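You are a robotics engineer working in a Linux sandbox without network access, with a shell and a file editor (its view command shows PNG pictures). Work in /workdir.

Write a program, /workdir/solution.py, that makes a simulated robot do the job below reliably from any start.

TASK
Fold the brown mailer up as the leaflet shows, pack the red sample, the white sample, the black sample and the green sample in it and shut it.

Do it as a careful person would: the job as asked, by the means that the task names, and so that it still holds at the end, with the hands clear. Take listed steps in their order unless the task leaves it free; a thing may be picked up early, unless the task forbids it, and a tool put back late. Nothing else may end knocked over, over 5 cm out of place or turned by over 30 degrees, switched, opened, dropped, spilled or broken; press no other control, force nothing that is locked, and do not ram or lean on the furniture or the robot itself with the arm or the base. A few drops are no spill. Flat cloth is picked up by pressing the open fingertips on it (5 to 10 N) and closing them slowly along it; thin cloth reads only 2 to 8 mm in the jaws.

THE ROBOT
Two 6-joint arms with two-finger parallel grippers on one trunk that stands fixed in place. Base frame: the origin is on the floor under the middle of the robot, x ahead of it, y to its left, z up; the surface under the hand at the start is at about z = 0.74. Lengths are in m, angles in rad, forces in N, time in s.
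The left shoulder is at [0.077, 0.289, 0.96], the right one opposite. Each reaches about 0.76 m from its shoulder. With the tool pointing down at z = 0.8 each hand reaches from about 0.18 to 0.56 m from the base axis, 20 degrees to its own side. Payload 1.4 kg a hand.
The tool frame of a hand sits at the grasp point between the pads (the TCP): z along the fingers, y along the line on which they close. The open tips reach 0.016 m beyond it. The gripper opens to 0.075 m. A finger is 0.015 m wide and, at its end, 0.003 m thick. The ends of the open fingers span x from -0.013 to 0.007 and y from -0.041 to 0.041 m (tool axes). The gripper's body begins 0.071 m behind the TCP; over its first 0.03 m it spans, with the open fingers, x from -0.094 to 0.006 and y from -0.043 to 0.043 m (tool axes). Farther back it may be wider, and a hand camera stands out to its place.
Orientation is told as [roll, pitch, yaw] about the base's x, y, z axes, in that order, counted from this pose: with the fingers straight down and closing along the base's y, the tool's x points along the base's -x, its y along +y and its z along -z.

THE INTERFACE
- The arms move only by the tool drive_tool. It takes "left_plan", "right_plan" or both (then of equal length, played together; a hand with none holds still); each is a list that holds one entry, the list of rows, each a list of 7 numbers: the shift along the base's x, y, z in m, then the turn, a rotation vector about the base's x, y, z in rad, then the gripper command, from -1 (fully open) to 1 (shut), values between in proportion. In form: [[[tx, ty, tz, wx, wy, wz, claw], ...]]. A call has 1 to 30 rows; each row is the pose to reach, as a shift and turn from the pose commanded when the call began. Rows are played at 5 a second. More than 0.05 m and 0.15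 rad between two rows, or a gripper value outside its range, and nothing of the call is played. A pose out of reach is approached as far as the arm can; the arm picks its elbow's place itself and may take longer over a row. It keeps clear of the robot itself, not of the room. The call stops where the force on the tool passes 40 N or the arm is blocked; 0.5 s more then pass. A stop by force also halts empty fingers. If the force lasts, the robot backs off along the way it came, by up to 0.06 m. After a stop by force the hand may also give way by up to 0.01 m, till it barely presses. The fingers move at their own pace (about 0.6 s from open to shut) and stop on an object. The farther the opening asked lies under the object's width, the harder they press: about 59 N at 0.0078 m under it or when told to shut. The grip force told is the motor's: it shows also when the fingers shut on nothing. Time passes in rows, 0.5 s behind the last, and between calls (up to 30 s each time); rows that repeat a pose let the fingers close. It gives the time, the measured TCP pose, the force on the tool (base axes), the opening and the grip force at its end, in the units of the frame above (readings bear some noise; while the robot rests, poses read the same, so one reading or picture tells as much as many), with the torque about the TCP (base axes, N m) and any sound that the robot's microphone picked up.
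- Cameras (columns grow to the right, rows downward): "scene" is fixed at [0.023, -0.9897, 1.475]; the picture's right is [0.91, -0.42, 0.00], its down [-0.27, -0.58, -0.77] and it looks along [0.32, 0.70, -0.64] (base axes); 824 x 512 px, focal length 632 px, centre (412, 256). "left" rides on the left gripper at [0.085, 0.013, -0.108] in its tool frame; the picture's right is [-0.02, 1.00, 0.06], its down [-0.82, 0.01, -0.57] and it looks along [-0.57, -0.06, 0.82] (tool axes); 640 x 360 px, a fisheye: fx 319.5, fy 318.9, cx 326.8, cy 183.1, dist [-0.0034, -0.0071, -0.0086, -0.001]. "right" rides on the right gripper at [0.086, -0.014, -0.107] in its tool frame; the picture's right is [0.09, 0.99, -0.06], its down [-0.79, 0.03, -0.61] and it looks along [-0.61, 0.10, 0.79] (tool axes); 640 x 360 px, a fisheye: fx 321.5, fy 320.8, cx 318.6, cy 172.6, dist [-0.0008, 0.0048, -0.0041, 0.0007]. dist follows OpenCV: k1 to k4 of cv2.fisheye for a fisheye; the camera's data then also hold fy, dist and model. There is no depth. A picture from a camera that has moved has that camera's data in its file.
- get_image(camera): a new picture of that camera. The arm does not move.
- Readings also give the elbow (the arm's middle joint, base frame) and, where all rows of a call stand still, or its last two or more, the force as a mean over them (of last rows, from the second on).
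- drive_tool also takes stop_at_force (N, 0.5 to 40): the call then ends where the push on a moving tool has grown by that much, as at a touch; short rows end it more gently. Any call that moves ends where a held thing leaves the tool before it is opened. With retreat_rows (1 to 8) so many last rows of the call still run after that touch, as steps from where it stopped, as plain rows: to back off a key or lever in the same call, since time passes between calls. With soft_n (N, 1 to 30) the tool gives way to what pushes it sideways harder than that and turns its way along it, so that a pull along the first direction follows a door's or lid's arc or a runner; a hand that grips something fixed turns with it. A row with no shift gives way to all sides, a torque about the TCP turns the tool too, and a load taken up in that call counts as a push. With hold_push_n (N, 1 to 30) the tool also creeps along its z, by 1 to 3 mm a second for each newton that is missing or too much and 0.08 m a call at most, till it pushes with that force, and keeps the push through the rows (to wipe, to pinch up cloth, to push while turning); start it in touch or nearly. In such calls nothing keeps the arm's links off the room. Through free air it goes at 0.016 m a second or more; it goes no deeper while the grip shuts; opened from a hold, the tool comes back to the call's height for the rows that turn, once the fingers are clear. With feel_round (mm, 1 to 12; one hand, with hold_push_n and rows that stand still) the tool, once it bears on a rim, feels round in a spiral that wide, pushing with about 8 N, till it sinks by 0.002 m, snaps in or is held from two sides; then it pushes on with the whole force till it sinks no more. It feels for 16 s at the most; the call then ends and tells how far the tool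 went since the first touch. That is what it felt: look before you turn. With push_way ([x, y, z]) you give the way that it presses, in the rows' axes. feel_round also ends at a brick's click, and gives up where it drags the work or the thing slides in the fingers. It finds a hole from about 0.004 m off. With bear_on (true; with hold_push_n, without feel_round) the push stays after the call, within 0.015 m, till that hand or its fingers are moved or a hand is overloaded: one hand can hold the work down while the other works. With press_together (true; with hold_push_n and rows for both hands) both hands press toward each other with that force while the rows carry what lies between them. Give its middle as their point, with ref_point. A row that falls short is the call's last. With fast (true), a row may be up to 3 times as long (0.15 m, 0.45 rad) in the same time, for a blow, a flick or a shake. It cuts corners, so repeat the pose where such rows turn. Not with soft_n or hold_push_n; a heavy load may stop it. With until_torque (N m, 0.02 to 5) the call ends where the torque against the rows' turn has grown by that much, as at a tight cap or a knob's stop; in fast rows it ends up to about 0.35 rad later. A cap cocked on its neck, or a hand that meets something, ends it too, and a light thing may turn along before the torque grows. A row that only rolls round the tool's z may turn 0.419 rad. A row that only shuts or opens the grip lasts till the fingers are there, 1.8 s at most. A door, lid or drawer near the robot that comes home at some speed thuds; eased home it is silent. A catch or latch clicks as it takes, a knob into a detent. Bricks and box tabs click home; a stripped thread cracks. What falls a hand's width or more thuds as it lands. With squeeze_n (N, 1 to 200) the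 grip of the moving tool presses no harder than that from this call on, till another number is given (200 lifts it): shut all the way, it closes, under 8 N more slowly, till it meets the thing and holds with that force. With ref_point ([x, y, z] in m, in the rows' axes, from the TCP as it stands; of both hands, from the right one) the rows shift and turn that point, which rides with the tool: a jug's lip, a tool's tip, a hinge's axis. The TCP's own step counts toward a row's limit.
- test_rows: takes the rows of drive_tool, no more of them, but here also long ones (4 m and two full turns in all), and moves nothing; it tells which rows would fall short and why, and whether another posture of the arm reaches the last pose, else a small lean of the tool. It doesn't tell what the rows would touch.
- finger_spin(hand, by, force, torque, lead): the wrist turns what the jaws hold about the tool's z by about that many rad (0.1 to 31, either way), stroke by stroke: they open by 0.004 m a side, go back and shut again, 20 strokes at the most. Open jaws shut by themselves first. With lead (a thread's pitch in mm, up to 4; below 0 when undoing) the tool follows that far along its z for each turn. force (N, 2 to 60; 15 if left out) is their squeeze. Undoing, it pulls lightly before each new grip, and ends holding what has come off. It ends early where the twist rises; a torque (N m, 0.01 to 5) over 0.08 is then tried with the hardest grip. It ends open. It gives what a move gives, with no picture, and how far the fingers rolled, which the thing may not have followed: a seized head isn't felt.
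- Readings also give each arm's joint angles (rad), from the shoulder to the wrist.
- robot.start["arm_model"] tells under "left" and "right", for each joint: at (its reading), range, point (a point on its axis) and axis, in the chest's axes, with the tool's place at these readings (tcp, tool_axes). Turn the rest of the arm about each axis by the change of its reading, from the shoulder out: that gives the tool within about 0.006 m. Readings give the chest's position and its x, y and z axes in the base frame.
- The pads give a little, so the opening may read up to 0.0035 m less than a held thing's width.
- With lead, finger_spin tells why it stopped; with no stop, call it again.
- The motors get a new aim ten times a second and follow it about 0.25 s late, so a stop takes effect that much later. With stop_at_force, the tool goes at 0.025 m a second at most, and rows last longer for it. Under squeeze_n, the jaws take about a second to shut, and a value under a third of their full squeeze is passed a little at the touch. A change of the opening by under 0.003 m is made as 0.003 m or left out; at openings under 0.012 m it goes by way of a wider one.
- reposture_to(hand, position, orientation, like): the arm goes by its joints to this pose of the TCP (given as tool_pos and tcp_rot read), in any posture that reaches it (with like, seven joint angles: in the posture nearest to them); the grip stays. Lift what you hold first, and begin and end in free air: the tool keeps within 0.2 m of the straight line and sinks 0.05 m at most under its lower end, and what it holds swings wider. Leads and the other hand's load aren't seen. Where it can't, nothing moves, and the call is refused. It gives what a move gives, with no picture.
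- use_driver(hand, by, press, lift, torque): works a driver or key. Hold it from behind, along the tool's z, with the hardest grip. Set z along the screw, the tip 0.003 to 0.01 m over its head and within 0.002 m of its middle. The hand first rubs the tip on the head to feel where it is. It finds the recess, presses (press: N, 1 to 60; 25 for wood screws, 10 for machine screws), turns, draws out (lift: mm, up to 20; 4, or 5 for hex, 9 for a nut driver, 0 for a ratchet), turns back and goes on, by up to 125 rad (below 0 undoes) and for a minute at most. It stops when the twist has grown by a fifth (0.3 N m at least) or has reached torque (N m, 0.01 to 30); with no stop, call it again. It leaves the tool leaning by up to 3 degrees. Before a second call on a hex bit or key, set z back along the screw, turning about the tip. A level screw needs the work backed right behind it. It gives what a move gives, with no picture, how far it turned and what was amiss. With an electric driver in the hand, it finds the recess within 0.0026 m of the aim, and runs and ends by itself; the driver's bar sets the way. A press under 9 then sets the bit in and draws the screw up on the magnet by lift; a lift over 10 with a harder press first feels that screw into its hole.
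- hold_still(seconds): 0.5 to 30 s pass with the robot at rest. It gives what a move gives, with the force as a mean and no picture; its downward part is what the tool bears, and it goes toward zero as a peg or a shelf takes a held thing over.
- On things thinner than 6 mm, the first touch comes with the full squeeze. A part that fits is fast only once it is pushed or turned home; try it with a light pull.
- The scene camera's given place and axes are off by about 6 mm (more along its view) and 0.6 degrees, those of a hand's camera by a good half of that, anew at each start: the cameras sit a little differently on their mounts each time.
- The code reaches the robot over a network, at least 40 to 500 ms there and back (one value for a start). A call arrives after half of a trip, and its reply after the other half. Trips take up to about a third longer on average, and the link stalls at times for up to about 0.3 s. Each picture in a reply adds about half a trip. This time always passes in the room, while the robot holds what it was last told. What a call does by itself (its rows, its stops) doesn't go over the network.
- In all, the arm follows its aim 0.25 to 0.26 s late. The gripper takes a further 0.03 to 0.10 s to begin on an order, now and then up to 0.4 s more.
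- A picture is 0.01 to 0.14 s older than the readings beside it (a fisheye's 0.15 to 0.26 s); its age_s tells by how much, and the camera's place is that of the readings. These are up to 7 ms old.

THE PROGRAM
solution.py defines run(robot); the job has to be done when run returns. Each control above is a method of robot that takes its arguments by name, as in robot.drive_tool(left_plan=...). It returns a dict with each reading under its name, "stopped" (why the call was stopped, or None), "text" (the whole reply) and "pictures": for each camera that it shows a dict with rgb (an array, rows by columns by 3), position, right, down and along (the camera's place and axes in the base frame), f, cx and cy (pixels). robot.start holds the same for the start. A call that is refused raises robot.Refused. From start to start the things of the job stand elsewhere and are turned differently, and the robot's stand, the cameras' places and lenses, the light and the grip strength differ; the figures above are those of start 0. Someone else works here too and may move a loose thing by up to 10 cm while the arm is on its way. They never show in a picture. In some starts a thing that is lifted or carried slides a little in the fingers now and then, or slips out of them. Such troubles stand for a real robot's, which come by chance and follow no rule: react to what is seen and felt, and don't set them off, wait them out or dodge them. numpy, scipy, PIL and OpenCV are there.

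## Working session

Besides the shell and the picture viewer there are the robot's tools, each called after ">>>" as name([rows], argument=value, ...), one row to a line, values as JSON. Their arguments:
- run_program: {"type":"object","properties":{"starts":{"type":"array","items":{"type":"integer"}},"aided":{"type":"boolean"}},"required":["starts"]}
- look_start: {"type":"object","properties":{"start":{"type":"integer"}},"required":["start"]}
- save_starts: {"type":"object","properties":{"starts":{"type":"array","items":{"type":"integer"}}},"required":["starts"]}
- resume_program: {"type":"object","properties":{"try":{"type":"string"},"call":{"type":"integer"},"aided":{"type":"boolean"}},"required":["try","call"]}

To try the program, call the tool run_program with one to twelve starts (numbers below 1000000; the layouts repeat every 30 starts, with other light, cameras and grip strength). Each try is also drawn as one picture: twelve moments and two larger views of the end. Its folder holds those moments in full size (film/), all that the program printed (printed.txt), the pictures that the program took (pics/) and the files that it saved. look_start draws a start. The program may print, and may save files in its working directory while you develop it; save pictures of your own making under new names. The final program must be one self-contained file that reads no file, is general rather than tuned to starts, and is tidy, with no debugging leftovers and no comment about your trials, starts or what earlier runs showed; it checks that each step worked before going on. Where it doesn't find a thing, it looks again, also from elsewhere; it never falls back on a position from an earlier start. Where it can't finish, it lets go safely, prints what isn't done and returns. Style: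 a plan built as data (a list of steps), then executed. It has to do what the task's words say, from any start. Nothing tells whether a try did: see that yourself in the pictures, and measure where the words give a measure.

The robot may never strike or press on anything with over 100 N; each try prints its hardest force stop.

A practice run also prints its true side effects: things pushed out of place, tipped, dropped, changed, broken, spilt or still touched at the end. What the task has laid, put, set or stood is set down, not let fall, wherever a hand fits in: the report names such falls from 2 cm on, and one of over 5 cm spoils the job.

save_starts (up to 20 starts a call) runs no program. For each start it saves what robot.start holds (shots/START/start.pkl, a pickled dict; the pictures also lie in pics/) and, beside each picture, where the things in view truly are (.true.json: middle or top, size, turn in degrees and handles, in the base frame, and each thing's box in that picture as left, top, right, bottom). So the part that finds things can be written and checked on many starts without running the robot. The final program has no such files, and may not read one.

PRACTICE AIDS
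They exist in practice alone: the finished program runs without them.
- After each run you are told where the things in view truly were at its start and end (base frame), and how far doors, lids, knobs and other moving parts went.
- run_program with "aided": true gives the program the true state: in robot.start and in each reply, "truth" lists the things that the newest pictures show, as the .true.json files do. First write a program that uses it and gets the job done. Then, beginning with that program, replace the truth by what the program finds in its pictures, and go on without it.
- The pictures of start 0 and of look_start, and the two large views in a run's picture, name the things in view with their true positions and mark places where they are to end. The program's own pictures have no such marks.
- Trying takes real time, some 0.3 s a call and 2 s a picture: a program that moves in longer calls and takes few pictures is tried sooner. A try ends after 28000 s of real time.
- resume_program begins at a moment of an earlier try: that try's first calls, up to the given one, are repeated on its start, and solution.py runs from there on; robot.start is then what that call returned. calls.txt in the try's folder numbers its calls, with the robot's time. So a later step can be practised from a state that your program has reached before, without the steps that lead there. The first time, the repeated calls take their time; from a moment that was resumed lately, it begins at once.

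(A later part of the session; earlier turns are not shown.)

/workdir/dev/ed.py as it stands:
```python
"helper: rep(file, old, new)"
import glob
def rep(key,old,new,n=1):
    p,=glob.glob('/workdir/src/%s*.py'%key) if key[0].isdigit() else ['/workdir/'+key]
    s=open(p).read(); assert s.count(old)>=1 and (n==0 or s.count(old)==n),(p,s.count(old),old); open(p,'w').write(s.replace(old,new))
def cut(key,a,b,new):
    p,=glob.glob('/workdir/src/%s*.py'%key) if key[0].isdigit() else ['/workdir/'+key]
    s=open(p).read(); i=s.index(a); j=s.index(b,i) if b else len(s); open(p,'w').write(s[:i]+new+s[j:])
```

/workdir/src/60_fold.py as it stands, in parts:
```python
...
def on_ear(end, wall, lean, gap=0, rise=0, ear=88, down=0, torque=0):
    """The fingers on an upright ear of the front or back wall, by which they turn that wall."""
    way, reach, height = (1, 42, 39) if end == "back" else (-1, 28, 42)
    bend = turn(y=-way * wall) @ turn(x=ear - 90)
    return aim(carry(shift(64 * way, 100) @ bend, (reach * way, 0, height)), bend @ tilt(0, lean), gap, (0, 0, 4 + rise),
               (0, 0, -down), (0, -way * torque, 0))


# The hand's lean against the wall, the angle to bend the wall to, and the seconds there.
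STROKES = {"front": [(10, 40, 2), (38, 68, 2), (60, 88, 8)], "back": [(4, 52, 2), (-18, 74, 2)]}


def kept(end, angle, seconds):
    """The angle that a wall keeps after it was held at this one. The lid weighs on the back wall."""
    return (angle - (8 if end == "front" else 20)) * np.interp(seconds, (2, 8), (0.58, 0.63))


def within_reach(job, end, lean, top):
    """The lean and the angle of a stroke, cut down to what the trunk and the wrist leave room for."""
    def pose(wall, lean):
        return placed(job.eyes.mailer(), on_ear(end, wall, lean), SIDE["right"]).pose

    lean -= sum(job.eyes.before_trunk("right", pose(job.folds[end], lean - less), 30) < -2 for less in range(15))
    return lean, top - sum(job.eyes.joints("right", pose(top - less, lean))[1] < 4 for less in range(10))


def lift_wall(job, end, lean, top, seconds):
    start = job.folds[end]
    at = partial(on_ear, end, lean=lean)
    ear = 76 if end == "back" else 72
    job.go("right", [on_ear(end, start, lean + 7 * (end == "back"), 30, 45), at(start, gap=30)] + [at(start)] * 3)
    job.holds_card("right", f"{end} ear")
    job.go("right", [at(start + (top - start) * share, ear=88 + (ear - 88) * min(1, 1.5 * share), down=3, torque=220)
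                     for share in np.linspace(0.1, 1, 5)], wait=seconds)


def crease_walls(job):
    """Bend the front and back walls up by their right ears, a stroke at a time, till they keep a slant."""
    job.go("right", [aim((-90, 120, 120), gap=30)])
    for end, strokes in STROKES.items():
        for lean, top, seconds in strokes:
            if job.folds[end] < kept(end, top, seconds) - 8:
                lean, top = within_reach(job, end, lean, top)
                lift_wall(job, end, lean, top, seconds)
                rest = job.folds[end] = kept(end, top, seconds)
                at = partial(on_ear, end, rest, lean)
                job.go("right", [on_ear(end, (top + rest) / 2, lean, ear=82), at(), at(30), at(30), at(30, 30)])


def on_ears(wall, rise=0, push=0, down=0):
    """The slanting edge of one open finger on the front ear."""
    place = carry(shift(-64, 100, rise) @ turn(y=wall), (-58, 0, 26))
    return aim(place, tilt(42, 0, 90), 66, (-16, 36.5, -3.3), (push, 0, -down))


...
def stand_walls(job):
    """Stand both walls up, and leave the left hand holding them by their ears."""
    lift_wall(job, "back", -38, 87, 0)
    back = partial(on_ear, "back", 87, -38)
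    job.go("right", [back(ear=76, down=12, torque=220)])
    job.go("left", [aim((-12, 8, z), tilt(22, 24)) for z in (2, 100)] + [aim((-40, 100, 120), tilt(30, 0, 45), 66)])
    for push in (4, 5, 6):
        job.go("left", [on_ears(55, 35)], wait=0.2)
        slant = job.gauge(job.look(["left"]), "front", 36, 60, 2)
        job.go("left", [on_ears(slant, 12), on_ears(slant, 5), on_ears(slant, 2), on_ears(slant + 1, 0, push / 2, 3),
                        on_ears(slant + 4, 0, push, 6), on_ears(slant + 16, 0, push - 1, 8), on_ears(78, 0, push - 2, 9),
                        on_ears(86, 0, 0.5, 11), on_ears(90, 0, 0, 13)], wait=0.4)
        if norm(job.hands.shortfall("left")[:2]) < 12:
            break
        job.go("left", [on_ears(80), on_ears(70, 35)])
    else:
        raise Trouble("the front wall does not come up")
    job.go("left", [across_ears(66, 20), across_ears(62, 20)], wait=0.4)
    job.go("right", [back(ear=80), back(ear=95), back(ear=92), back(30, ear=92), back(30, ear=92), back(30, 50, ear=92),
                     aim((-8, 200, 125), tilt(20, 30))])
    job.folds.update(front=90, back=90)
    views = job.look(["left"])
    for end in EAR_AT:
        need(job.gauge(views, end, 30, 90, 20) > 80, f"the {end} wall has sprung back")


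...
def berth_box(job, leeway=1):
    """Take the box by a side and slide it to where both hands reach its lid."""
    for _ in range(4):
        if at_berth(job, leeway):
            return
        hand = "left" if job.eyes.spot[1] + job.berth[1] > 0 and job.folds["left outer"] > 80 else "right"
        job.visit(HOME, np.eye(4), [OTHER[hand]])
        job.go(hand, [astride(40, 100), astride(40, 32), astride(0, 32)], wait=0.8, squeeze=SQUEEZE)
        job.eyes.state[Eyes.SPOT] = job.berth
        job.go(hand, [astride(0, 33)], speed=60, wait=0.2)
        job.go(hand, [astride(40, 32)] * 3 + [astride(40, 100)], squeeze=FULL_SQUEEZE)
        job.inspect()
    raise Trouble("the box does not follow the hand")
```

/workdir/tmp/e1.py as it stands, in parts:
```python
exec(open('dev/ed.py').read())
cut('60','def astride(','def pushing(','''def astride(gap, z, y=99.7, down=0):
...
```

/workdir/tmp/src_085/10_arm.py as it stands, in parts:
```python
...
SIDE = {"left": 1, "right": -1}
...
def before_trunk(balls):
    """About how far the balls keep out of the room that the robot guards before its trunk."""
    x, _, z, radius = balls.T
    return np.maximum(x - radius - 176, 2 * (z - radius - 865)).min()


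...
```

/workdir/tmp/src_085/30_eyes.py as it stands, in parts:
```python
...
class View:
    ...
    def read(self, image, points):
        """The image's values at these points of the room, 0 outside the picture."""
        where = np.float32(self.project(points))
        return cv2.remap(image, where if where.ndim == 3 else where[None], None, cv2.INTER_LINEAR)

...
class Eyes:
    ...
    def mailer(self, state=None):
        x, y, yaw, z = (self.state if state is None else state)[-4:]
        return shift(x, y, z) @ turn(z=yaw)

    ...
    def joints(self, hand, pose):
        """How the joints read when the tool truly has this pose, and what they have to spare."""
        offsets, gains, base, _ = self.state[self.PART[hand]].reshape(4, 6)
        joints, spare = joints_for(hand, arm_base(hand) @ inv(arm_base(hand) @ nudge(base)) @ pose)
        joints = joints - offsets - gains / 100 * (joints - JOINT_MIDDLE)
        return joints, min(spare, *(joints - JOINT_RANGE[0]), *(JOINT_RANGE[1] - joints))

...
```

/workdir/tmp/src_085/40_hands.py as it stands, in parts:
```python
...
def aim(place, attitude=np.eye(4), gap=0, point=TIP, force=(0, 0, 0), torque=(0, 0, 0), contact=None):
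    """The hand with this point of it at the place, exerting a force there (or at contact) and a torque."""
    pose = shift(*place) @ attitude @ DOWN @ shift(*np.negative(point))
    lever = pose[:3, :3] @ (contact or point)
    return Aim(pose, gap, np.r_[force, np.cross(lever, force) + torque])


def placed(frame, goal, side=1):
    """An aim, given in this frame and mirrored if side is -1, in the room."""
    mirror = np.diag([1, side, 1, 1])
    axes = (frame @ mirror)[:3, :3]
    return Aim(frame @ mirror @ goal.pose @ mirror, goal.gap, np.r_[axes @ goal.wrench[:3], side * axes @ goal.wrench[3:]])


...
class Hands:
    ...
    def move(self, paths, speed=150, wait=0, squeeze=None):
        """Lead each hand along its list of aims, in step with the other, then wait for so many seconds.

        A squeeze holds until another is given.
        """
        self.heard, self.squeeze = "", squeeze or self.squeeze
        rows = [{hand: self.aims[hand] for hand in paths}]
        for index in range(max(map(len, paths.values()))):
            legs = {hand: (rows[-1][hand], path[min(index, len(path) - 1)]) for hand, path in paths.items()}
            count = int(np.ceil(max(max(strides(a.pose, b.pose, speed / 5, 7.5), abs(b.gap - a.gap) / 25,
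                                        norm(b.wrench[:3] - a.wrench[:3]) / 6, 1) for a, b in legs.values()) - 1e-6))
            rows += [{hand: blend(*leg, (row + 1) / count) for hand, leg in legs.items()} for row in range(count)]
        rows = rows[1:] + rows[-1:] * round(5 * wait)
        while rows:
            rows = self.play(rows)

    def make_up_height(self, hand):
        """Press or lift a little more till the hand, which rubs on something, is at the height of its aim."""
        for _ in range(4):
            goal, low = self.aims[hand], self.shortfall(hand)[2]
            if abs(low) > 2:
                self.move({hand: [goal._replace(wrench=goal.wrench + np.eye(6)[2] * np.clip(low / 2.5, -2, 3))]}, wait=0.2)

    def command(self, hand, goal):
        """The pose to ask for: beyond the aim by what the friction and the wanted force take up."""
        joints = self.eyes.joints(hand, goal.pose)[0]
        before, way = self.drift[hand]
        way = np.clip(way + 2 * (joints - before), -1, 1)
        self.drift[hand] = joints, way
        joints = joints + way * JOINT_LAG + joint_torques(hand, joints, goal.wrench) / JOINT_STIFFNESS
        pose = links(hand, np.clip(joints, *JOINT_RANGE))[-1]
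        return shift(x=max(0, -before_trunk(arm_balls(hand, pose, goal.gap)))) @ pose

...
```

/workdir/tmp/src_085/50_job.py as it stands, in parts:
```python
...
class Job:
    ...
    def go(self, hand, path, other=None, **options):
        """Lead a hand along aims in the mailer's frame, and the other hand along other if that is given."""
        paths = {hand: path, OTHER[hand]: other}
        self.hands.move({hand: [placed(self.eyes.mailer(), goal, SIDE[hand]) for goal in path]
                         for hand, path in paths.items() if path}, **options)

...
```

```bash
cd /workdir && cat > tmp/e2.py <<'EOF'
exec(open('dev/ed.py').read())
rep('60','(1, 42, 39) if end','(1, 48, 35) if end')
cut('60',"# The hand's lean against the wall",'def kept(','''# The hand's lean against the wall, the angle to bend the wall to, and the seconds there.
FRONT_STROKES = [(10, 40, 2), (38, 68, 2), (60, 88, 8)]
LAST_BACK_STROKE = (-35, 87, 0)


''')
cut('60','def within_reach(','def lift_wall(','''def ear_pose(job, end, wall, lean):
    return placed(job.eyes.mailer(), on_ear(end, wall, lean), SIDE["right"]).pose


def joint_margin(job, end, wall, lean):
    return job.eyes.joints("right", ear_pose(job, end, wall, lean))[1]


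''')
cut('60','def crease_walls(','def on_ears(','''def crease_wall(job, end, lean, top, seconds):
    lift_wall(job, end, lean, top, seconds)
    rest = job.folds[end] = kept(end, top, seconds)
    at = partial(on_ear, end, rest, lean)
    job.go("right", [on_ear(end, (top + rest) / 2, lean, ear=82), at(), at(30), at(30), at(30, 30)])


def crease_walls(job):
    """Bend the front and back walls up by their right ears, in strokes that the arm has room for."""
    job.go("right", [aim((-90, 120, 120), gap=30)])
    for lean, top, seconds in FRONT_STROKES:
        if job.folds["front"] < kept("front", top, seconds) - 8:
            poses = [ear_pose(job, "front", job.folds["front"], lean - less) for less in range(15)]
            lean -= sum(job.eyes.before_trunk("right", pose, 30) < -2 for pose in poses)
            top -= sum(joint_margin(job, "front", top - less, lean) < 4 for less in range(10))
            crease_wall(job, "front", lean, top, seconds)
    for _ in range(5):
        wall = job.folds["back"]
        lean = sum(joint_margin(job, "back", wall, more - wall) < 4 for more in range(-3, 20)) - 3 - wall
        if lean > LAST_BACK_STROKE[0]:
            crease_wall(job, "back", lean, min(57 - lean, 90), 2)


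''')
rep('60','lift_wall(job, "back", -38, 87, 0)','lift_wall(job, "back", *LAST_BACK_STROKE)')
rep('60','partial(on_ear, "back", 87, -38)','partial(on_ear, "back", 87, LAST_BACK_STROKE[0])')
rep('60','''on_ears(slant + 16, 0, push - 1, 8), on_ears(78, 0, push - 2, 9),
                        on_ears(86, 0, 0.5, 11), on_ears(90, 0, 0, 13)]''','''on_ears(slant + 16, 0, push, 9), on_ears(78, 0, push - 1, 11),
                        on_ears(86, 0, 1.5, 13), on_ears(90, 0, 0, 14)]''')
rep('40','''        self.heard, self.squeeze = "", squeeze or self.squeeze''','''        self.squeeze = squeeze or self.squeeze''')
cut('40','    def make_up_height(','    def command(','')
EOF
python tmp/e2.py; python dev/dry2.py 378,-30,-5 398,73,6 405,-20,3 384,65,2 390,0,0 steps=10-12 | grep -v "LID" | cut -c1-150
```

```text
== 378,-30,-5 134s 44 calls
  BODY stand_walls:147<lock_first_s:226 4 right cam
== 398,73,6 164s 53 calls
  LIMIT lift_wall:103<stand_walls:145 -12 2 right [30 81 13 84 -1 23]
  LIMIT lift_wall:105<stand_walls:145 2 0 right [31 74 27 72  0 22]
== 405,-20,3 145s 47 calls
  LIMIT stand_walls:150<lock_first_s:226 1 6 left [ -17   22  130    9   38 -116]
  LIMIT stand_walls:152<lock_first_s:226 1 0 left [ -17   26  133    2   38 -117]
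== 384,65,2 144s 47 calls
== 390,0,0 135s 44 calls
```

```bash
cd /workdir && cat > tmp/e3.py <<'EOF'
exec(open('dev/ed.py').read())
rep('60','LAST_BACK_STROKE = (-35, 87, 0)','HOLDING_LEAN = -35')
cut('60','    for _ in range(5):\n        wall = job.folds["back"]','def on_ears(','''    for _ in range(4):
        lean = back_lean(job)
        if lean > HOLDING_LEAN + 1:
            crease_wall(job, "back", lean, min(57 - lean, 90), 2)


''')
rep('60','def lift_wall(','''def back_lean(job):
    """The least lean against the back wall with which the hand reaches its ear."""
    wall = job.folds["back"]
    stretch = sum(joint_margin(job, "back", wall, more - wall) < 4 for more in range(-3, 20))
    return max(stretch - 3 - wall, HOLDING_LEAN)


def lift_wall(''')
rep('60','''    lift_wall(job, "back", *LAST_BACK_STROKE)''','''    lean = back_lean(job)
    lift_wall(job, "back", lean, 87, 0)''')
rep('60','LAST_BACK_STROKE[0]','lean')
EOF
python tmp/e3.py; python dev/dry2.py 398,73,6 384,65,2 steps=10-12 | grep -v "LID" | cut -c1-150; cat dev/hook.py; dev/build from=085_start46:149 last=11
```

```text
== 398,73,6 154s 50 calls
  TABLE lift_wall:112<stand_walls:152 6 8 right cam
  TABLE stand_walls:154<lock_first_s:233 6 0 right cam
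  TABLE stand_walls:168<lock_first_s:233 6 0 right cam
== 384,65,2 144s 47 calls


# ================================================================ development hook
import pickle as _pk, base64 as _b64, time as _time, zlib as _z, traceback as _tb
np.set_printoptions(precision=1, suppress=True, linewidth=200)
_OUT = []
def say(*a):
    _OUT.append(" ".join(map(str, a))); open("out.txt", "w").write("\n".join(_OUT) + "\n")
_print = print
def print(*a):
    say("!!", *[str(x)[:90] for x in a]); _print(*[str(x)[:70] for x in a])
_ABBR = {"front wall": "F", "back wall": "B", "lid": "LID", "tuck flap": "TK"}
for _h in SIDE:
    for _k, _v in (("lid wing", "W"), ("front ear", "fe"), ("back ear", "be"), ("outer wall", "O"), ("wall top", "T"), ("inner wall", "I")):
        _ABBR[f"{_h} {_k}"] = _h[0] + _v
class _Spy:
    def __init__(s, robot):
        s.r, s.start, s.Refused, s.n, s.T, s.age, s.log, s.t = robot, robot.start, robot.Refused, _N0, {}, {}, [], 0; s.note("start", {**robot.start, "text": ""})
    def note(s, name, d):
        for t in d.get("truth", []): s.T[t["name"]] = t; s.age[t["name"]] = s.n
        s.t = d.get("time_s", s.t)
        e = {k: v for k, v in d.items() if k not in ("pictures", "arm_model")}; e["n"] = s.n; e["call"] = name
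        e["where"] = " ".join([f.name for f in _tb.extract_stack() if "solution" in f.filename and f.name not in ("note", "g", "play", "move", "go", "view", "run", "carry_out", "<listcomp>", "<dictcomp>")][-1:])
        e["pictures"] = {c: {**p, "rgb": cv2.imencode(".jpg", np.uint8(p["rgb"]), [1, 97, cv2.IMWRITE_JPEG_SAMPLING_FACTOR, cv2.IMWRITE_JPEG_SAMPLING_FACTOR_444])[1]} for c, p in (d.get("pictures") or {}).items()}
        j = getattr(s, "job", None)
        if j: e.update(state=j.eyes.state.copy(), folds=dict(j.folds), white=dict(j.eyes.white))
        s.log.append(e)
        for line in d.get("text", "").split("\n"):
            if re.search("heard|leant|out of reach|stopped in", line): say("   #%d" % s.n, line[:80])
    def __getattr__(s, name):
        f = getattr(s.r, name)
        def g(**k):
            d = f(**k); s.n += 1; s.note(name, d); return d
        return g
def _true(job, name="brown mailer"):
    t = job.hands.robot.T.get(name)
    return None if t is None else np.r_[np.multiply(t["centre"][:2], 1000), wrap(t["yaw"] + 90 * (name == "brown mailer")), t["centre"][2] * 1000]
def _status(job, tag):
    r = job.hands.robot; t = _true(job); o = "#%d %.0fs %s | %s" % (r.n, r.t, tag, np.int32(np.round(job.eyes.state[-4:])))
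    if t is not None and r.n - r.age["brown mailer"] < 4: d = job.eyes.state[-4:] - t; d[2] = wrap(d[2]); o += " err%s" % d
    A = {a: round(r.T["brown mailer " + k]["now"]) for k, a in _ABBR.items() if r.n - r.age.get("brown mailer " + k, -9) < 4}
    o += "".join(" %s%d" % (a, v) for a, v in A.items() if abs(v - _SEEN.get(a, 0)) > 2)
    _SEEN.update({a: v for a, v in A.items() if abs(v - _SEEN.get(a, 0)) > 2}); say(o)
_SEEN = {}
def peek(job, tag, cameras=("scene",)):
    for c in cameras: job.hands.robot.get_image(camera=c)
    _status(job, "  ." + tag + " g%.0f/%.0f" % (job.hands.gap("left"), job.hands.gap("right")))
def _wrap(cls, name, after):
    f = getattr(cls, name)
    def g(self, *a, **k):
        out = f(self, *a, **k); after(self, out, *a, **k); return out
    setattr(cls, name, g)
def _after_spy(job, out, views, colour, *a, **k):
    t = _true(job, colour + " sample"); s = job.samples.get(colour)
    if not out or t is None or norm(s[:2] - t[:2]) > 8 or abs(wrap(s[2] - t[2], 180)) > 5: say("   spy", colour, out, s, "true", t)
def _after_fit(eyes, out, *a, **k):
    if out < 0.7: say("   fit %.2f" % out, eyes.spot)
def _after_gauge(job, out, views, name, *a, **k):
    key = {"front": "front wall", "back": "back wall", "flap": "tuck flap"}.get(name, name.replace("outer", "outer wall").replace("top", "wall top").replace("inner", "inner wall").replace("wing", "lid wing"))
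    t = job.hands.robot.T.get("brown mailer " + key)
    if t is None or abs(t["now"] - out) > 6: say("   gauge", name, out, "true", t and t["now"])
_wrap(Job, "spy", _after_spy); _wrap(Eyes, "fit", _after_fit); _wrap(Job, "gauge", _after_gauge)
def _freeze(job):
    d = {k: v for k, v in vars(job).items() if k not in ("eyes", "hands", "table")}
    h = {k: v for k, v in vars(job.hands).items() if k not in ("robot", "eyes", "reading")}; h["aims"] = {k: tuple(v) for k, v in h["aims"].items()}
    t = job.table and {k: np.float16(v) if k == "distances" else v for k, v in vars(job.table).items() if k != "bare"}
    return _pk.dumps((d, vars(job.eyes), h, t))
def _thaw(job, blob):
    d, e, h, t = _pk.loads(blob); vars(job).update(d); vars(job.eyes).update(e); job.hands.move({k: [Aim(*v)] for k, v in h["aims"].items()})
    if t: job.table = Table.__new__(Table); vars(job.table).update(t); job.table.distances = np.float64(job.table.distances)
_STATES = {}
def mark(job, index):
    _STATES[job.hands.robot.n] = index, _freeze(job)
class _Halt(BaseException): pass
_Job0, _plan0, _carry0, _run0 = Job, make_plan, carry_out, run
def Job(robot):
    job = robot.job = _Job0(robot)
    if _BLOB: _thaw(job, _z.decompress(_b64.b64decode(_BLOB)))
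    return job
def make_plan():
    return _plan0()[_FIRST:_LAST]
def carry_out(job, step):
    names = [s.name for s in _plan0()]; index = names.index(step.name) if step.name in names else -1
    mark(job, index); ok = _carry0(job, step); _status(job, "%d %s" % (index, step.name[:24])); mark(job, index + 1); return ok
def run(robot):
    spy = _Spy.__new__(_Spy); spy.job = None; spy.__init__(robot); t0 = _time.time()
    try: _run0(spy)
    except _Halt: say("halt")
    except Exception: say(_tb.format_exc()[-900:])
    say("real %.0fs cpu %.0fs" % (_time.time() - t0, _time.process_time()))
    _pk.dump(spy.log, open("log.pkl", "wb")); _pk.dump(_STATES, open("states.pkl", "wb"))
resume runs/085_start46 149 step 10
```

>>> resume_program(try="085_start46", call=149, aided=true)

```text
start 46: the program ran to its end; ended at 570 s after 103 calls; force stops 0; side effects: none; picture: runs/087_start46/film.png
truly, at the start (base frame, m): brown mailer middle [0.371, 0.135, 0.747], turned -84.0 degrees; red sample middle [0.418, 0.43, 0.754], turned 26.0 degrees; brown mailer inside top [0.375, 0.135, 0.748], turned -84.0 degrees; white sample middle [0.504, -0.138, 0.754], turned -66.0 degrees; black sample middle [0.584, 0.415, 0.754], turned -100.0 degrees; green sample middle [0.38, -0.239, 0.754], turned 178.0 degrees; brown mailer left outer wall middle [0.357, 0.269, 0.747], turned to 0.0 degrees (shut 90.0, open 0.0); brown mailer right front ear middle [0.291, -0.003, 0.747], turned to -0.0 degrees (shut 90.0, open 0.0); brown mailer left front ear middle [0.264, 0.253, 0.747], turned to -0.0 degrees (shut 90.0, open 0.0); brown mailer left wall top middle [0.353, 0.304, 0.747], turned to 0.0 degrees (shut 90.0, open 0.0); brown mailer front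 wall middle [0.276, 0.125, 0.747], turned to 0.0 degrees (shut 90.0, open 0.0); brown mailer left inner wall middle [0.35, 0.338, 0.747], turned to 0.0 degrees (shut 90.0, open 0.0); brown mailer right outer wall middle [0.385, 0.001, 0.747], turned to 0.0 degrees (shut 90.0, open 0.0); brown mailer right wall top middle [0.389, -0.034, 0.747], turned to 0.0 degrees (shut 90.0, open 0.0); brown mailer left back ear middle [0.451, 0.273, 0.747], turned to 0.0 degrees (shut 90.0, open 0.0); brown mailer right inner wall middle [0.393, -0.068, 0.747], turned to 0.0 degrees (shut 90.0, open 0.0)
truly, at the end (base frame, m): brown mailer middle [0.426, 0.085, 0.747], turned -98.0 degrees; red sample middle [0.476, 0.42, 0.754], turned 26.0 degrees; brown mailer inside top [0.43, 0.085, 0.748], turned -98.0 degrees; white sample middle [0.532, -0.183, 0.754], turned -66.0 degrees; black sample middle [0.584, 0.415, 0.754], turned -100.0 degrees; green sample middle [0.371, -0.311, 0.754], turned -135.0 degrees; brown mailer right wall top middle [0.412, -0.014, 0.81], turned to 82.2 degrees (shut 90.0, open 0.0); brown mailer left wall top middle [0.441, 0.185, 0.81], turned to 84.2 degrees (shut 90.0, open 0.0); brown mailer right lid wing middle [0.476, -0.038, 0.874], turned to 0.0 degrees (shut 90.0, open 0.0); brown mailer left lid wing middle [0.508, 0.19, 0.874], turned to 0.0 degrees (shut 90.0, open 0.0); brown mailer left front ear middle [0.405, 0.19, 0.777], turned to 89.6 degrees (shut 90.0, open 0.0); brown mailer right outer wall middle [0.412, -0.017, 0.779], turned to 89.6 degrees (shut 90.0, open 0.0); brown mailer right inner wall middle [0.413, -0.01, 0.78], turned to 97.1 degrees (shut 90.0, open 0.0); brown mailer left outer wall middle [0.441, 0.188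, 0.779], turned to 89.6 degrees (shut 90.0, open 0.0); brown mailer left inner wall middle [0.44, 0.181, 0.78], turned to 95.1 degrees (shut 90.0, open 0.0); brown mailer tuck flap middle [0.493, 0.076, 0.963], turned to -0.0 degrees (shut 90.0, open 0.0)
truly, parts that move: brown mailer left outer wall turns from 90 (shut) to 0 (open) degrees: 0 at the start, 0 to 90.4 on the way, 89.6 at the end; brown mailer right front ear turns from 90 (shut) to 0 (open) degrees: -0 at the start, -0 to 90.9 on the way, 89.6 at the end; brown mailer left front ear turns from 90 (shut) to 0 (open) degrees: -0 at the start, -0 to 114.4 on the way, 89.6 at the end; brown mailer left wall top turns from 90 (shut) to 0 (open) degrees: 0 at the start, 0 to 98.4 on the way, 84.2 at the end; brown mailer front wall turns from 90 (shut) to 0 (open) degrees: 0 at the start, 0 to 92.1 on the way, 89.9 at the end; brown mailer left inner wall turns from 90 (shut) to 0 (open) degrees: 0 at the start, 0 to 110.3 on the way, 95.1 at the end; brown mailer right outer wall turns from 90 (shut) to 0 (open) degrees: 0 at the start, 0 to 90 on the way, 89.6 at the end; brown mailer right wall top turns from 90 (shut) to 0 (open) degrees: 0 at the start, -0.2 to 98.3 on the way, 82.2 at the end
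stand the walls up and lock the right side: the back wall has sprung b
The mailer is folded, packed and shut.
```

```bash
cd /workdir && dev/o 087; dev/tr 087 160 252
```

```text
19:43
== 087_start46
   gauge front 60 true 44.3
   gauge front 60 true 43.0
   gauge front 90 true 12.5
   gauge back 50 true 90.9
!! stand the walls up and lock the right side: the back wall has sprung back
   fit 0.23 [397.   73.6   2.7]
   fit 0.38 [416.8  85.   -5.7]
   gauge front 46 true 36.4
   gauge front 54 true 46.4
   gauge front 58 true 49.7
#240 537s 10 stand the walls u
!! The mailer is folded, packed and shut.
#252 568s 11 lock the left side | [427  85  -8 747] err[ 0.7  0.3 -0.3  0.1] lfe90 lO90 lT84 lI95

160 lift_wall R -77,-101,36 g2  |
161 lift_wall R -51,-110,37 g2 F-2,0,4  | rfe71 F58
162 crease_wa R -73,-101,67 g30  | rfe87 F29
163 lift_wall R -61,-101,40 g2  |
164 lift_wall R -35,-111,27 g2 F-1,0,4  | rfe71 F78
165 lift_wall  |
166 crease_wa R -64,-101,66 g30  | rfe87 F44
167 lift_wall R 116,-102,25 g2  |
168 lift_wall R 86,-105,48 g2  | rbe75 B41
169 crease_wa R 94,-103,56 g30  | rbe88 B14
170 lift_wall R 110,-102,36 g2  |
171 lift_wall R 72,-106,53 g2  | rbe75 B57
172 crease_wa R 88,-102,64 g30  | rbe86 B24
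173 lift_wall R 96,-102,38 g2  |
174 lift_wall R 60,-106,46 g2  | rbe75 B68
175 crease_wa R 82,-104,64 g30 F5,3,0  | rbe87 B30
176 lift_wall R 91,-101,43 g2  |
177 lift_wall R 53,-107,46 g2  | rbe75 B74
178 crease_wa R 81,-103,66 g30 F6,3,0  | rbe87 B34
179 lift_wall R 89,-101,41 g2  |
180 lift_wall R 41,-107,38 g2  | rbe74 B91
181 stand_wal R 38,-107,35 g2 F2,0,10  |
182 stand_wal L -39,100,120 g66  |
183 stand_wal L -40,75,94 g66  |
185 stand_wal L -37,69,56 g67 F-6,-2,16 R 39,-110,35 g2 F2,0,9  | M(403,73,747,2,0) lfe114 rfe82 F48
186 stand_wal L -25,70,100 g66  | M(405,74,747,1,0) rbe71 lfe91
187 stand_wal L -41,72,96 g66  | F44
189 stand_wal L -17,73,61 g66 F-4,-1,18  | M(410,75,747,-1,0) lfe96 rfe72 F51
190 stand_wal L -23,72,97 g66 R 38,-111,35 g2 F-1,-2,15  | lfe90
191 stand_wal L -40,72,96 g66  | F43
193 stand_wal L 3,74,63 g66 F-1,0,19 R 38,-112,35 g2 F1,0,11  | M(413,75,747,-3,0) rbe68 F67
194 stand_wal L 0,74,60 g62 F0,-1,23 R 38,-112,35 g2 F2,0,15  |
195 stand_wal L -38,94,10 g62 F-3,0,7 R -7,-200,125 g0  | M(423,84,747,-6,0) lfe88 F12 lT10 rbe82
197 let_go L -40,92,14 g75 R -5,-201,125 g30  |
198 let_go L -22,154,116 g75  | M(421,86,747,-7,0) lT13
199 let_go R -57,-238,216 g30  | F25 B43
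200 visit L -112,212,184 g75  |
201 visit R -177,-324,182 g75  |
202 visit L -69,126,172 g75 R -69,-123,172 g75  |
206 visit L -68,126,171 g75  |
207 lock_firs L -15,11,2 g0 F-1,2,19  |
208 crease_wa R -89,-121,121 g30  |
209 lift_wall L -16,9,2 g0 F0,-1,14 R -58,-100,37 g2  | rfe88
210 lift_wall R -35,-110,26 g2  | rfe74 F70
211 lift_wall  |
212 crease_wa R -62,-104,66 g30 F-1,-4,-2  | rfe87 F36
213 lift_wall R 74,-102,47 g2  | rbe88
214 lift_wall L -16,9,2 g0 F0,2,17 R 40,-108,37 g2  | rbe75 B86
215 stand_wal R 38,-109,34 g2 F3,1,5  |
216 stand_wal L -39,101,121 g66 F-4,-1,0 R 38,-109,34 g2 F0,0,10  |
217 stand_wal L -39,74,94 g66  |
219 stand_wal L 13,77,60 g65 F1,0,15  | lfe80
220 stand_wal L -23,71,99 g66  | lfe90
221 stand_wal L -40,73,96 g66  | F46
223 stand_wal L 11,75,60 g66 F2,1,14 R 38,-109,34 g2 F1,1,6  | lfe86
224 stand_wal L -22,70,100 g66 R 38,-109,34 g2 F0,-1,11  | lfe90
225 stand_wal L -41,73,95 g66  | F50
227 stand_wal L 10,77,60 g66 F1,2,15 R 38,-109,34 g2 F1,0,6  | lfe82
228 stand_wal L 9,77,58 g63 F-1,2,20  |
229 stand_wal R -6,-200,125 g0  | M(420,84,747,-7,0) F92
231 roll_side R -6,-91,68 g72  | rT68 rI24 rO90 rfe90 rbe90
232 roll_side R 15,-91,8 g32 F-4,-1,11  | rI61 rT98
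233 roll_side L 9,76,59 g62 F-2,0,22 R 17,-101,11 g8  | M(422,85,747,-6,0) rI110 rT70 lbe93
234 roll_side R 16,-101,8 g9 F-3,0,14 heard: click, click | rI99 rT81
235 leave_sid R 23,-98,82 g30  |
236 lock_firs L -19,180,119 g0 F4,2,-1  |
237 visit L -70,125,169 g75 R -67,-124,166 g75  | lfe85 lbe90
241 lock_seco L -83,122,169 g75 R 23,-98,12 g9  | M(426,87,747,-8,0)
242 lock_seco R 21,-98,10 g9 F-1,0,14  |
243 roll_side L -7,92,67 g72  | lT69 lI23 lO90 lfe90
244 roll_side L 14,91,8 g34 F-4,1,12  | lI58 lT98
245 roll_side L 16,101,11 g8 F-3,2,8 R 21,-100,10 g9 F-1,0,17  | lI110 lT70
246 roll_side L 15,102,8 g9 F-5,1,22 R 21,-100,10 g9 F1,-1,14 heard: click, click | lI97 lT83 B89
247 leave_sid L 23,100,84 g30 R 21,-100,10 g9 F0,-2,19  |
248 leave_sid R 24,-95,85 g29  | M(426,85,747,-8,0)
249 visit L -70,126,170 g75 R -71,-129,168 g75  |
```

```bash
cd /workdir && cat dev/pics; dev/pics 087 184-184 && cp tmp/a.png tmp/b.png; dev/tr 087 150 159; cat src/30_eyes.py
```

```text
#!/usr/bin/env python
"pics RUN n n n ... : pictures of these calls with the model outline; or a-b"
exec(open('/workdir/dev/load.py').read())
L=getlog(sys.argv[1]); ns=[]
for a in sys.argv[2:]:
    if a[0].isdigit(): r=list(map(int,a.split('-'))); ns+=[e['n'] for e in L if r[0]<=e['n']<=r[-1] and len(e['pictures'])==1]
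ims=[]
for n in ns:
    e=[x for x in L if x['n']==n][0]; y=eyes_at([x for x in L if x['n']>n and x['call']!='get_image'][0] if any(x['n']>n and x['call']!='get_image' for x in L) else e); v=viewat(L,n,y); im=cv2.imdecode(list(e['pictures'].values())[0]['rgb'],1)
    if 'raw' not in sys.argv:
        for name,pose in panel_poses(e['folds']).items():
            for u in v.project(carry(y.mailer()@pose,EDGES[name][0])): cv2.circle(im,tuple(np.int32(np.clip(u,-999,9999)).tolist()),0,(0,0,255),-1)
    if v.camera=='scene':
        c=np.int32(np.clip(v.project(carry(y.mailer(),(20,0,50))),(176,99),(824-176,512-99))); im=cv2.resize(im[c[1]-99:c[1]+99,c[0]-176:c[0]+176],(640,360),interpolation=cv2.INTER_CUBIC)
    cv2.putText(im,'%d %s'%(n,v.camera),(5,20),0,.6,(255,255,0),2); ims.append(im)
c=1 if len(ims)==1 else 2 if len(ims) in(2,4) else 3 if len(ims)<13 else 4
sheet(ims,c,{1:800,2:640,3:520,4:400}[c])

152 _thaw L -3,33,-1 g0 F-1,3,24 R -71,-125,169 g75  |
153 visit L 1,28,63 g0  |
154 visit L -73,123,166 g75  | rI8 rT14
155 lock_firs L -16,10,2 g0 F0,1,16  |
156 crease_wa R -90,-123,121 g30  |
157 lift_wall R -93,-101,29 g2  |
158 lift_wall R -75,-109,40 g2  | rfe72 F32
159 crease_wa R -81,-100,67 g30  | rfe86 F14
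# ---------------------------------------------------------------- pictures


class View:
    """One picture. Its camera's true pose, and with it the robot's outline, are filled in by Eyes."""

    def __init__(self, camera, picture, joints, gaps):
        self.camera, self.joints, self.gaps = camera, joints, gaps
        self.rgb = cv2.GaussianBlur(np.float32(picture["rgb"]), (0, 0), 0.8) + 4
        self.focal = np.array([picture["f"], picture.get("fy") or picture["f"]])
        self.centre = np.array([picture["cx"], picture["cy"]])
        self.fisheye = picture["dist"] if picture.get("model") == "fisheye" else None
        self.pose = shift(*np.multiply(picture["position"], 1000))
        left, _, right = np.linalg.svd(np.transpose([picture["right"], picture["down"], picture["along"]]))
        self.pose[:3, :3] = left @ right
        self.mount = inv(links(camera, joints[camera])[-1]) @ self.pose if camera in SIDE else self.pose
        self.slack = np.zeros(6)
        self.clear = self.tint = self.brown = self.card = None

    def pixels(self, local):
        """Where points, given in the camera's own frame, fall in the picture."""
        if self.fisheye is None:
            return self.centre + self.focal * local[..., :2] / np.maximum(local[..., 2:], 1)
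        radius = np.hypot(local[..., :1], local[..., 1:2]) + 1e-9
        angle = np.minimum(np.arctan2(radius, local[..., 2:]), 1.4)
        bent = angle * np.polyval([*self.fisheye[::-1], 1], angle ** 2)
        return self.centre + self.focal * local[..., :2] * (bent / radius)

    def project(self, points):
        return self.pixels(carry(inv(self.pose), points))

    def read(self, image, points):
        """The image's values at these points of the room, 0 outside the picture."""
        where = np.float32(self.project(points))
        return cv2.remap(image, where if where.ndim == 3 else where[None], None, cv2.INTER_LINEAR)

    def hide(self, balls):
        """Mark what the robot covers, and the dark corners of a fisheye."""
        clear = np.ones(self.rgb.shape[:2], np.uint8)
        if self.fisheye is not None:
            clear = cv2.circle(0 * clear, np.int32(self.centre).tolist(), int(0.96 * self.focal[0]), 1, -1)
        ring = np.arange(0, 360, 30)[:, None]
        for middle, radius in zip(carry(inv(self.pose), balls[:, :3]), balls[:, 3]):
            if middle[2] > 0 and norm(middle) > 1.05 * radius:
                axes = np.linalg.svd(middle[None])[2] * radius / np.sqrt(1 - radius ** 2 / (middle @ middle))
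                cv2.fillPoly(clear, [np.int32(self.pixels(middle + cos(ring) * axes[1] + sin(ring) * axes[2]))], 0)
        self.clear = np.float32(clear)

    def balance(self, white):
        """Express the colours against the table's: brightness, warmth and greenness, all as logarithms."""
        red, green, blue = np.moveaxis(np.log(self.rgb / np.float32(white)), -1, 0)
        self.tint = np.dstack([green, red - blue, green - (red + blue) / 2])
        self.brown = ramp(red - blue, 0.09, 0.25) * self.clear
        self.card = 2 * self.brown - self.clear

    def without(self, mask):
        """This view with a part of it blanked out."""
        view, rest = copy(self), 1 - cv2.dilate(mask, np.ones((5, 5)))
        view.clear, view.brown = self.clear * rest, self.brown * rest
        return view

    def silhouette(self, mailer, folds, names=PANELS):
        mask = np.zeros(self.rgb.shape[:2], np.uint8)
        for name, pose in panel_poses(folds).items():
            for face in (-CARD / 2, CARD / 2) if name in names else ():
                outline = self.project(carry(mailer @ pose @ shift(z=face), EDGES[name][0]))
                cv2.fillPoly(mask, [np.int32(np.clip(outline, -3000, 3000) * 8)], 1, shift=3)
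        return np.float32(mask)

    def outline(self, mailer, folds, names):
        """The points of these panels that bound the mailer in the picture, and the outward way at each."""
        points, ways = [], []
        for name, pose in panel_poses(folds).items():
            if name in names:
                edge, way, corner = EDGES[name]
                points.append([carry(pose @ shift(z=face), edge[corner > 3]) for face in (-CARD / 2, CARD / 2)])
                ways.append(way[corner > 3] @ pose[:3, :3].T)
        points, ways = np.tile(np.concatenate(points, 1), (1, 2, 1)), np.vstack(ways)
        spots = self.project(carry(mailer, points))
        along = self.project(carry(mailer, points[0] + np.r_[ways, -ways])) - spots[0]
        outward = along[:, ::-1] * (1, -1) / (norm(along, axis=1, keepdims=True) + 1e-9)
        outer = ((spots * outward).sum(-1).argmax(0), np.arange(len(outward)))
        points, spots = points[outer], spots[outer]
        covered = profile(self.silhouette(mailer, folds), spots, outward, [-4, -2, 2, 3.5, 5]) > 0.5
        keep = (covered == (True, True, False, False, False)).all(1)
        return points[keep], spots[keep], outward[keep]

    def card_edges(self, spots, outward, span):
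        """How far outward of each spot the card ends, in pixels, and whether it ends within the span."""
        steps = np.arange(-span - 5, span + 5.1, 0.5)
        blue, warmth, clear = (profile(image, spots, outward, steps)
                               for image in (self.rgb[..., 2], self.tint[..., 1], self.clear))
        inner, outer = np.s_[:, 2:-18], np.s_[:, 18:-2]
        slope = blue[:, 11:-9] - blue[:, 9:-11]
        likely = (warmth[inner] - warmth[outer] > 0.15) & (blue[outer] > 1.2 * blue[inner])
        strength = slope * likely * (clear[inner] * clear[outer] > 0.9)
        rows, peak = np.arange(len(spots)), 1 + strength[:, 1:-1].argmax(1)
        before, at, after = (slope[rows, peak + step] for step in (-1, 0, 1))
        fine = np.clip(0.25 * (before - after) / np.minimum(before - 2 * at + after, -1e-6), -0.5, 0.5)
        return steps[10 + peak] + fine, (strength[rows, peak] > 2.5) & (at >= np.maximum(before, after))


def profile(image, spots, ways, steps):
    """The image's values along a line through each spot."""
    where = spots[:, None] + ways[:, None] * np.asarray(steps)[:, None]
    return ndimage.map_coordinates(image, [where[..., 1], where[..., 0]], order=1)


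def palest(views, points, percent):
    """The colour of the bare table, taken from the palest of these points of it."""
    seen = np.vstack([view.read(view.rgb, points)[view.read(view.clear, points) > 0.99] for view in views])
    return np.median(seen[seen[:, 2] >= np.percentile(seen[:, 2], 100 - percent)], 0)


def slopes(function, values, which):
    """The derivatives of a function by some of its values."""
    steps, base = 0.01 * np.eye(len(values)), function(values)
    result = np.zeros((len(base), len(values)))
    for index in which:
        result[:, index] = (function(values + steps[index]) - base) / 0.01
    return result


def fingertip(brightness, guess):
    """The pixel at which the dark finger near this guess ends."""
    corner = np.int32(guess) - (25, 22)
    patch = brightness[corner[1]:corner[1] + 50, corner[0]:corner[0] + 50]
    patch = cv2.resize(patch, None, fx=4, fy=4, interpolation=cv2.INTER_CUBIC)
    level = (np.percentile(patch[-30:], 15) + np.percentile(patch[:40], 30)) / 2
    for _ in range(2):
        blobs = ndimage.label(patch < level)[0]
        rows, columns = np.nonzero(blobs == 1 + np.bincount(blobs[-1], minlength=2)[1:].argmax())
        end = rows < rows.min() + 12
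        column, row = columns[end].mean(), rows[end].mean() - 6.5
        level = ndimage.map_coordinates(patch, [[row - 15, row + 23], [column] * 2], order=1, mode="nearest").mean()
    return corner + (np.array([column, row]) + 0.5) / 4 - 0.5


class Eyes:
    """Keeps the mailer's place and the errors of the arms and cameras fitted to the pictures.

    The flat blank serves as the gauge. Each arm has 24 errors: the offsets and the gains of its
    joints, and a shift and turn each of its base and of its camera.
    """
    PART = {"left": np.arange(24), "right": np.arange(24, 48), "scene": np.arange(48, 54)}
    SPOT, HEIGHT = np.arange(54, 57), 57

    def __init__(self):
        arm = np.diag([0.5] * 3 + [2.3] * 3 + [0.7] * 6 + [3] * 3 + [0.5, 0.5, 0.3] + [4] * 3 + [0.35] * 3)
        arm[12:14, 3:6] += 2.3 * np.array([(4.3, 0, 0), (0, 1.6, -0.75)])  # wrist offsets turn the tips more than move them
        spread = block_diag(arm, arm, np.diag([6, 6, 15, 0.6, 0.6, 0.6, 50, 50, 20, 10]))
        self.doubt = spread @ spread.T
        self.state = np.r_[np.zeros(57), 742]
        self.white = {}

    @property
    def spot(self):
        return self.state[self.SPOT]

    @property
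    def table(self):
        return self.state[self.HEIGHT] - CARD / 2

    def mailer(self, state=None):
        x, y, yaw, z = (self.state if state is None else state)[-4:]
        return shift(x, y, z) @ turn(z=yaw)

    def tool(self, hand, joints, state=None):
        """Where the tool truly is when the joints read like this."""
        offsets, gains, base, _ = (self.state if state is None else state)[self.PART[hand]].reshape(4, 6)
        joints = joints + offsets + gains / 100 * (joints - JOINT_MIDDLE)
        return arm_base(hand) @ nudge(base) @ inv(arm_base(hand)) @ links(hand, joints)[-1]

    def joints(self, hand, pose):
        """How the joints read when the tool truly has this pose, and what they have to spare."""
        offsets, gains, base, _ = self.state[self.PART[hand]].reshape(4, 6)
        joints, spare = joints_for(hand, arm_base(hand) @ inv(arm_base(hand) @ nudge(base)) @ pose)
        joints = joints - offsets - gains / 100 * (joints - JOINT_MIDDLE)
        return joints, min(spare, *(joints - JOINT_RANGE[0]), *(JOINT_RANGE[1] - joints))

    def before_trunk(self, hand, pose, gap):
        """How far the robot, by its readings, takes the arm to be from the room that it guards."""
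        return before_trunk(arm_balls(hand, links(hand, self.joints(hand, pose)[0])[-1], gap))

    def camera(self, view, state):
        on_mount = view.mount @ nudge(state[self.PART[view.camera][-6:]])
        return self.tool(view.camera, view.joints[view.camera], state) @ on_mount if view.camera in SIDE else on_mount

    def develop(self, views):
        """Give the views their true poses, mask the robot and take the colour cast out."""
        for view in views:
            view.pose = self.camera(view, self.state) @ nudge(view.slack)
            balls = {hand: arm_balls(hand, self.tool(hand, view.joints[hand]), view.gaps[hand]) for hand in SIDE}
            view.hide(np.vstack([some[:-2] if hand == view.camera else some + (0, 0, 0, 8)
                                 for hand, some in balls.items()]))
        top = grid(np.arange(320, 680, 8), np.arange(-500, 500, 8), [self.table])
        for camera in {view.camera for view in views} - set(self.white):
            self.white[camera] = palest([view for view in views if view.camera == camera], top, 25)
        for view in views:
            view.balance(self.white[view.camera])

    def fit_mounts(self, views):
        """Correct the place of each hand's camera by where it sees its own open fingertips."""
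        for hand in SIDE:
            own = [view for view in views if view.camera == hand]
            view, mount = own[0], self.PART[hand][-6:]
            tips = [(7.5, side * (np.mean([each.gaps[hand] for each in own]) / 2 + 1.5), 15) for side in (1, -1)]

            def expected(state):
                return view.pixels(carry(inv(view.mount @ nudge(state[mount])), tips)).ravel()

            brightness = np.median([each.rgb.max(2) for each in own], 0)
            seen = np.ravel([fingertip(brightness, guess) for guess in expected(self.state).reshape(2, 2)])
            start = self.state.copy()
            for _ in range(3):
                slope = slopes(expected, self.state, mount)
                gain = self.doubt @ slope.T @ inv(slope @ self.doubt @ slope.T + 0.6 ** 2 * np.eye(4))
                self.state = start + gain @ (seen - expected(self.state) + slope @ (self.state - start))
            self.doubt -= gain @ slope @ self.doubt

    def seek(self, views, folds, spots, step):
        """The spot, near one of these, where the mailer's shape best matches the brown in the views."""
        inside, outside = card_points(folds, 33), grid(np.arange(-180, 370, 26), np.arange(-286, 287, 26), [0])
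        away = cKDTree(card_points(folds, 8)[:, :2]).query(outside[:, :2])[0]
        outside = outside[(away > 12) & (away < 45)]

        def score(some):
            on, off = (lay_out(some, points + (0, 0, self.table)) for points in (inside, outside))
            return sum(view.read(view.card, on).sum(1) - view.read(view.brown, off).sum(1) for view in views)

        return climb(score, spots, step, 4)

    def fit(self, views, folds, names=PANELS, spans=(16, 10, 6, 4, 3), learn=False):
        """Fit the mailer's outline to the views; with learn, fit the errors of the arms as well.

        Returns the share of the outline in view that was found where it should be.
        """
        free = np.arange(len(self.state)) if learn else self.SPOT
        start, doubt = self.state.copy(), self.doubt.copy()
        doubt[self.SPOT, self.SPOT] += np.square([30, 30, 10])
        looseness = np.diag(1 / np.square([1.2, 1.2, 1.2, 0.25, 0.25, 0.25]))
        for span in spans:
            weight = inv(doubt)
            pull = weight @ (start - self.state)
            terms, hits, wanted = [], 0, 0
            for view in views:
                view.pose = self.camera(view, self.state) @ nudge(view.slack)
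                points, spots, outward = view.outline(self.mailer(), folds, names)
                miss, found = view.card_edges(spots, outward, span)
                local = carry(inv(view.pose) @ self.mailer(), points)
                by_camera = slopes(lambda six: (view.pixels(carry(inv(nudge(six)), local)) * outward).sum(1),
                                   np.zeros(6), range(6))
                back = inv(self.camera(view, self.state)) @ self.mailer()
                by_state = slopes(lambda state: change(np.eye(4), back @ inv(self.mailer(state)) @ self.camera(view, state)),
                                  self.state, np.intersect1d(free, [*self.PART[view.camera], *self.SPOT, self.HEIGHT]))
                trust = by_camera.T * found / ((span / 4) ** 2 + miss ** 2)
                stiff = trust @ by_camera
                push = trust @ miss + stiff @ view.slack
                give = inv(stiff + looseness * (1 if view.camera in SIDE else 400))
                weight += by_state.T @ (stiff - stiff @ give @ stiff) @ by_state
                pull += by_state.T @ (push - stiff @ give @ push)
                terms.append((give @ push, give @ stiff @ by_state))
                hits += np.sum(found & (abs(miss) < 1.5))
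                wanted += np.sum(profile(view.clear, spots, outward, [-4, 4]).min(1) > 0.9)
            step = np.zeros(len(start))
            step[free] = solve(weight[np.ix_(free, free)], pull[free])
            self.state += step
            for view, (slack, relief) in zip(views, terms):
                view.slack = slack - relief @ step
        share = hits / max(wanted, 60)
        if learn and share > 0.6:
            self.doubt = inv(weight)
        elif learn:
            self.state = start
        self.develop(views)
        return share

    def likeliest(self, views, folds, changes):
        """The one of these changes to the folds that best matches the views, or else is the smallest."""
        def match(angles):
            shapes = (view.silhouette(self.mailer(), {**folds, **angles}) for view in views)
            return (sum(np.vdot(shape, view.card) for shape, view in zip(shapes, views))
                    - 4 * sum(abs(angle - folds[name]) for name, angle in angles.items()))

        return max(changes, key=match)
```

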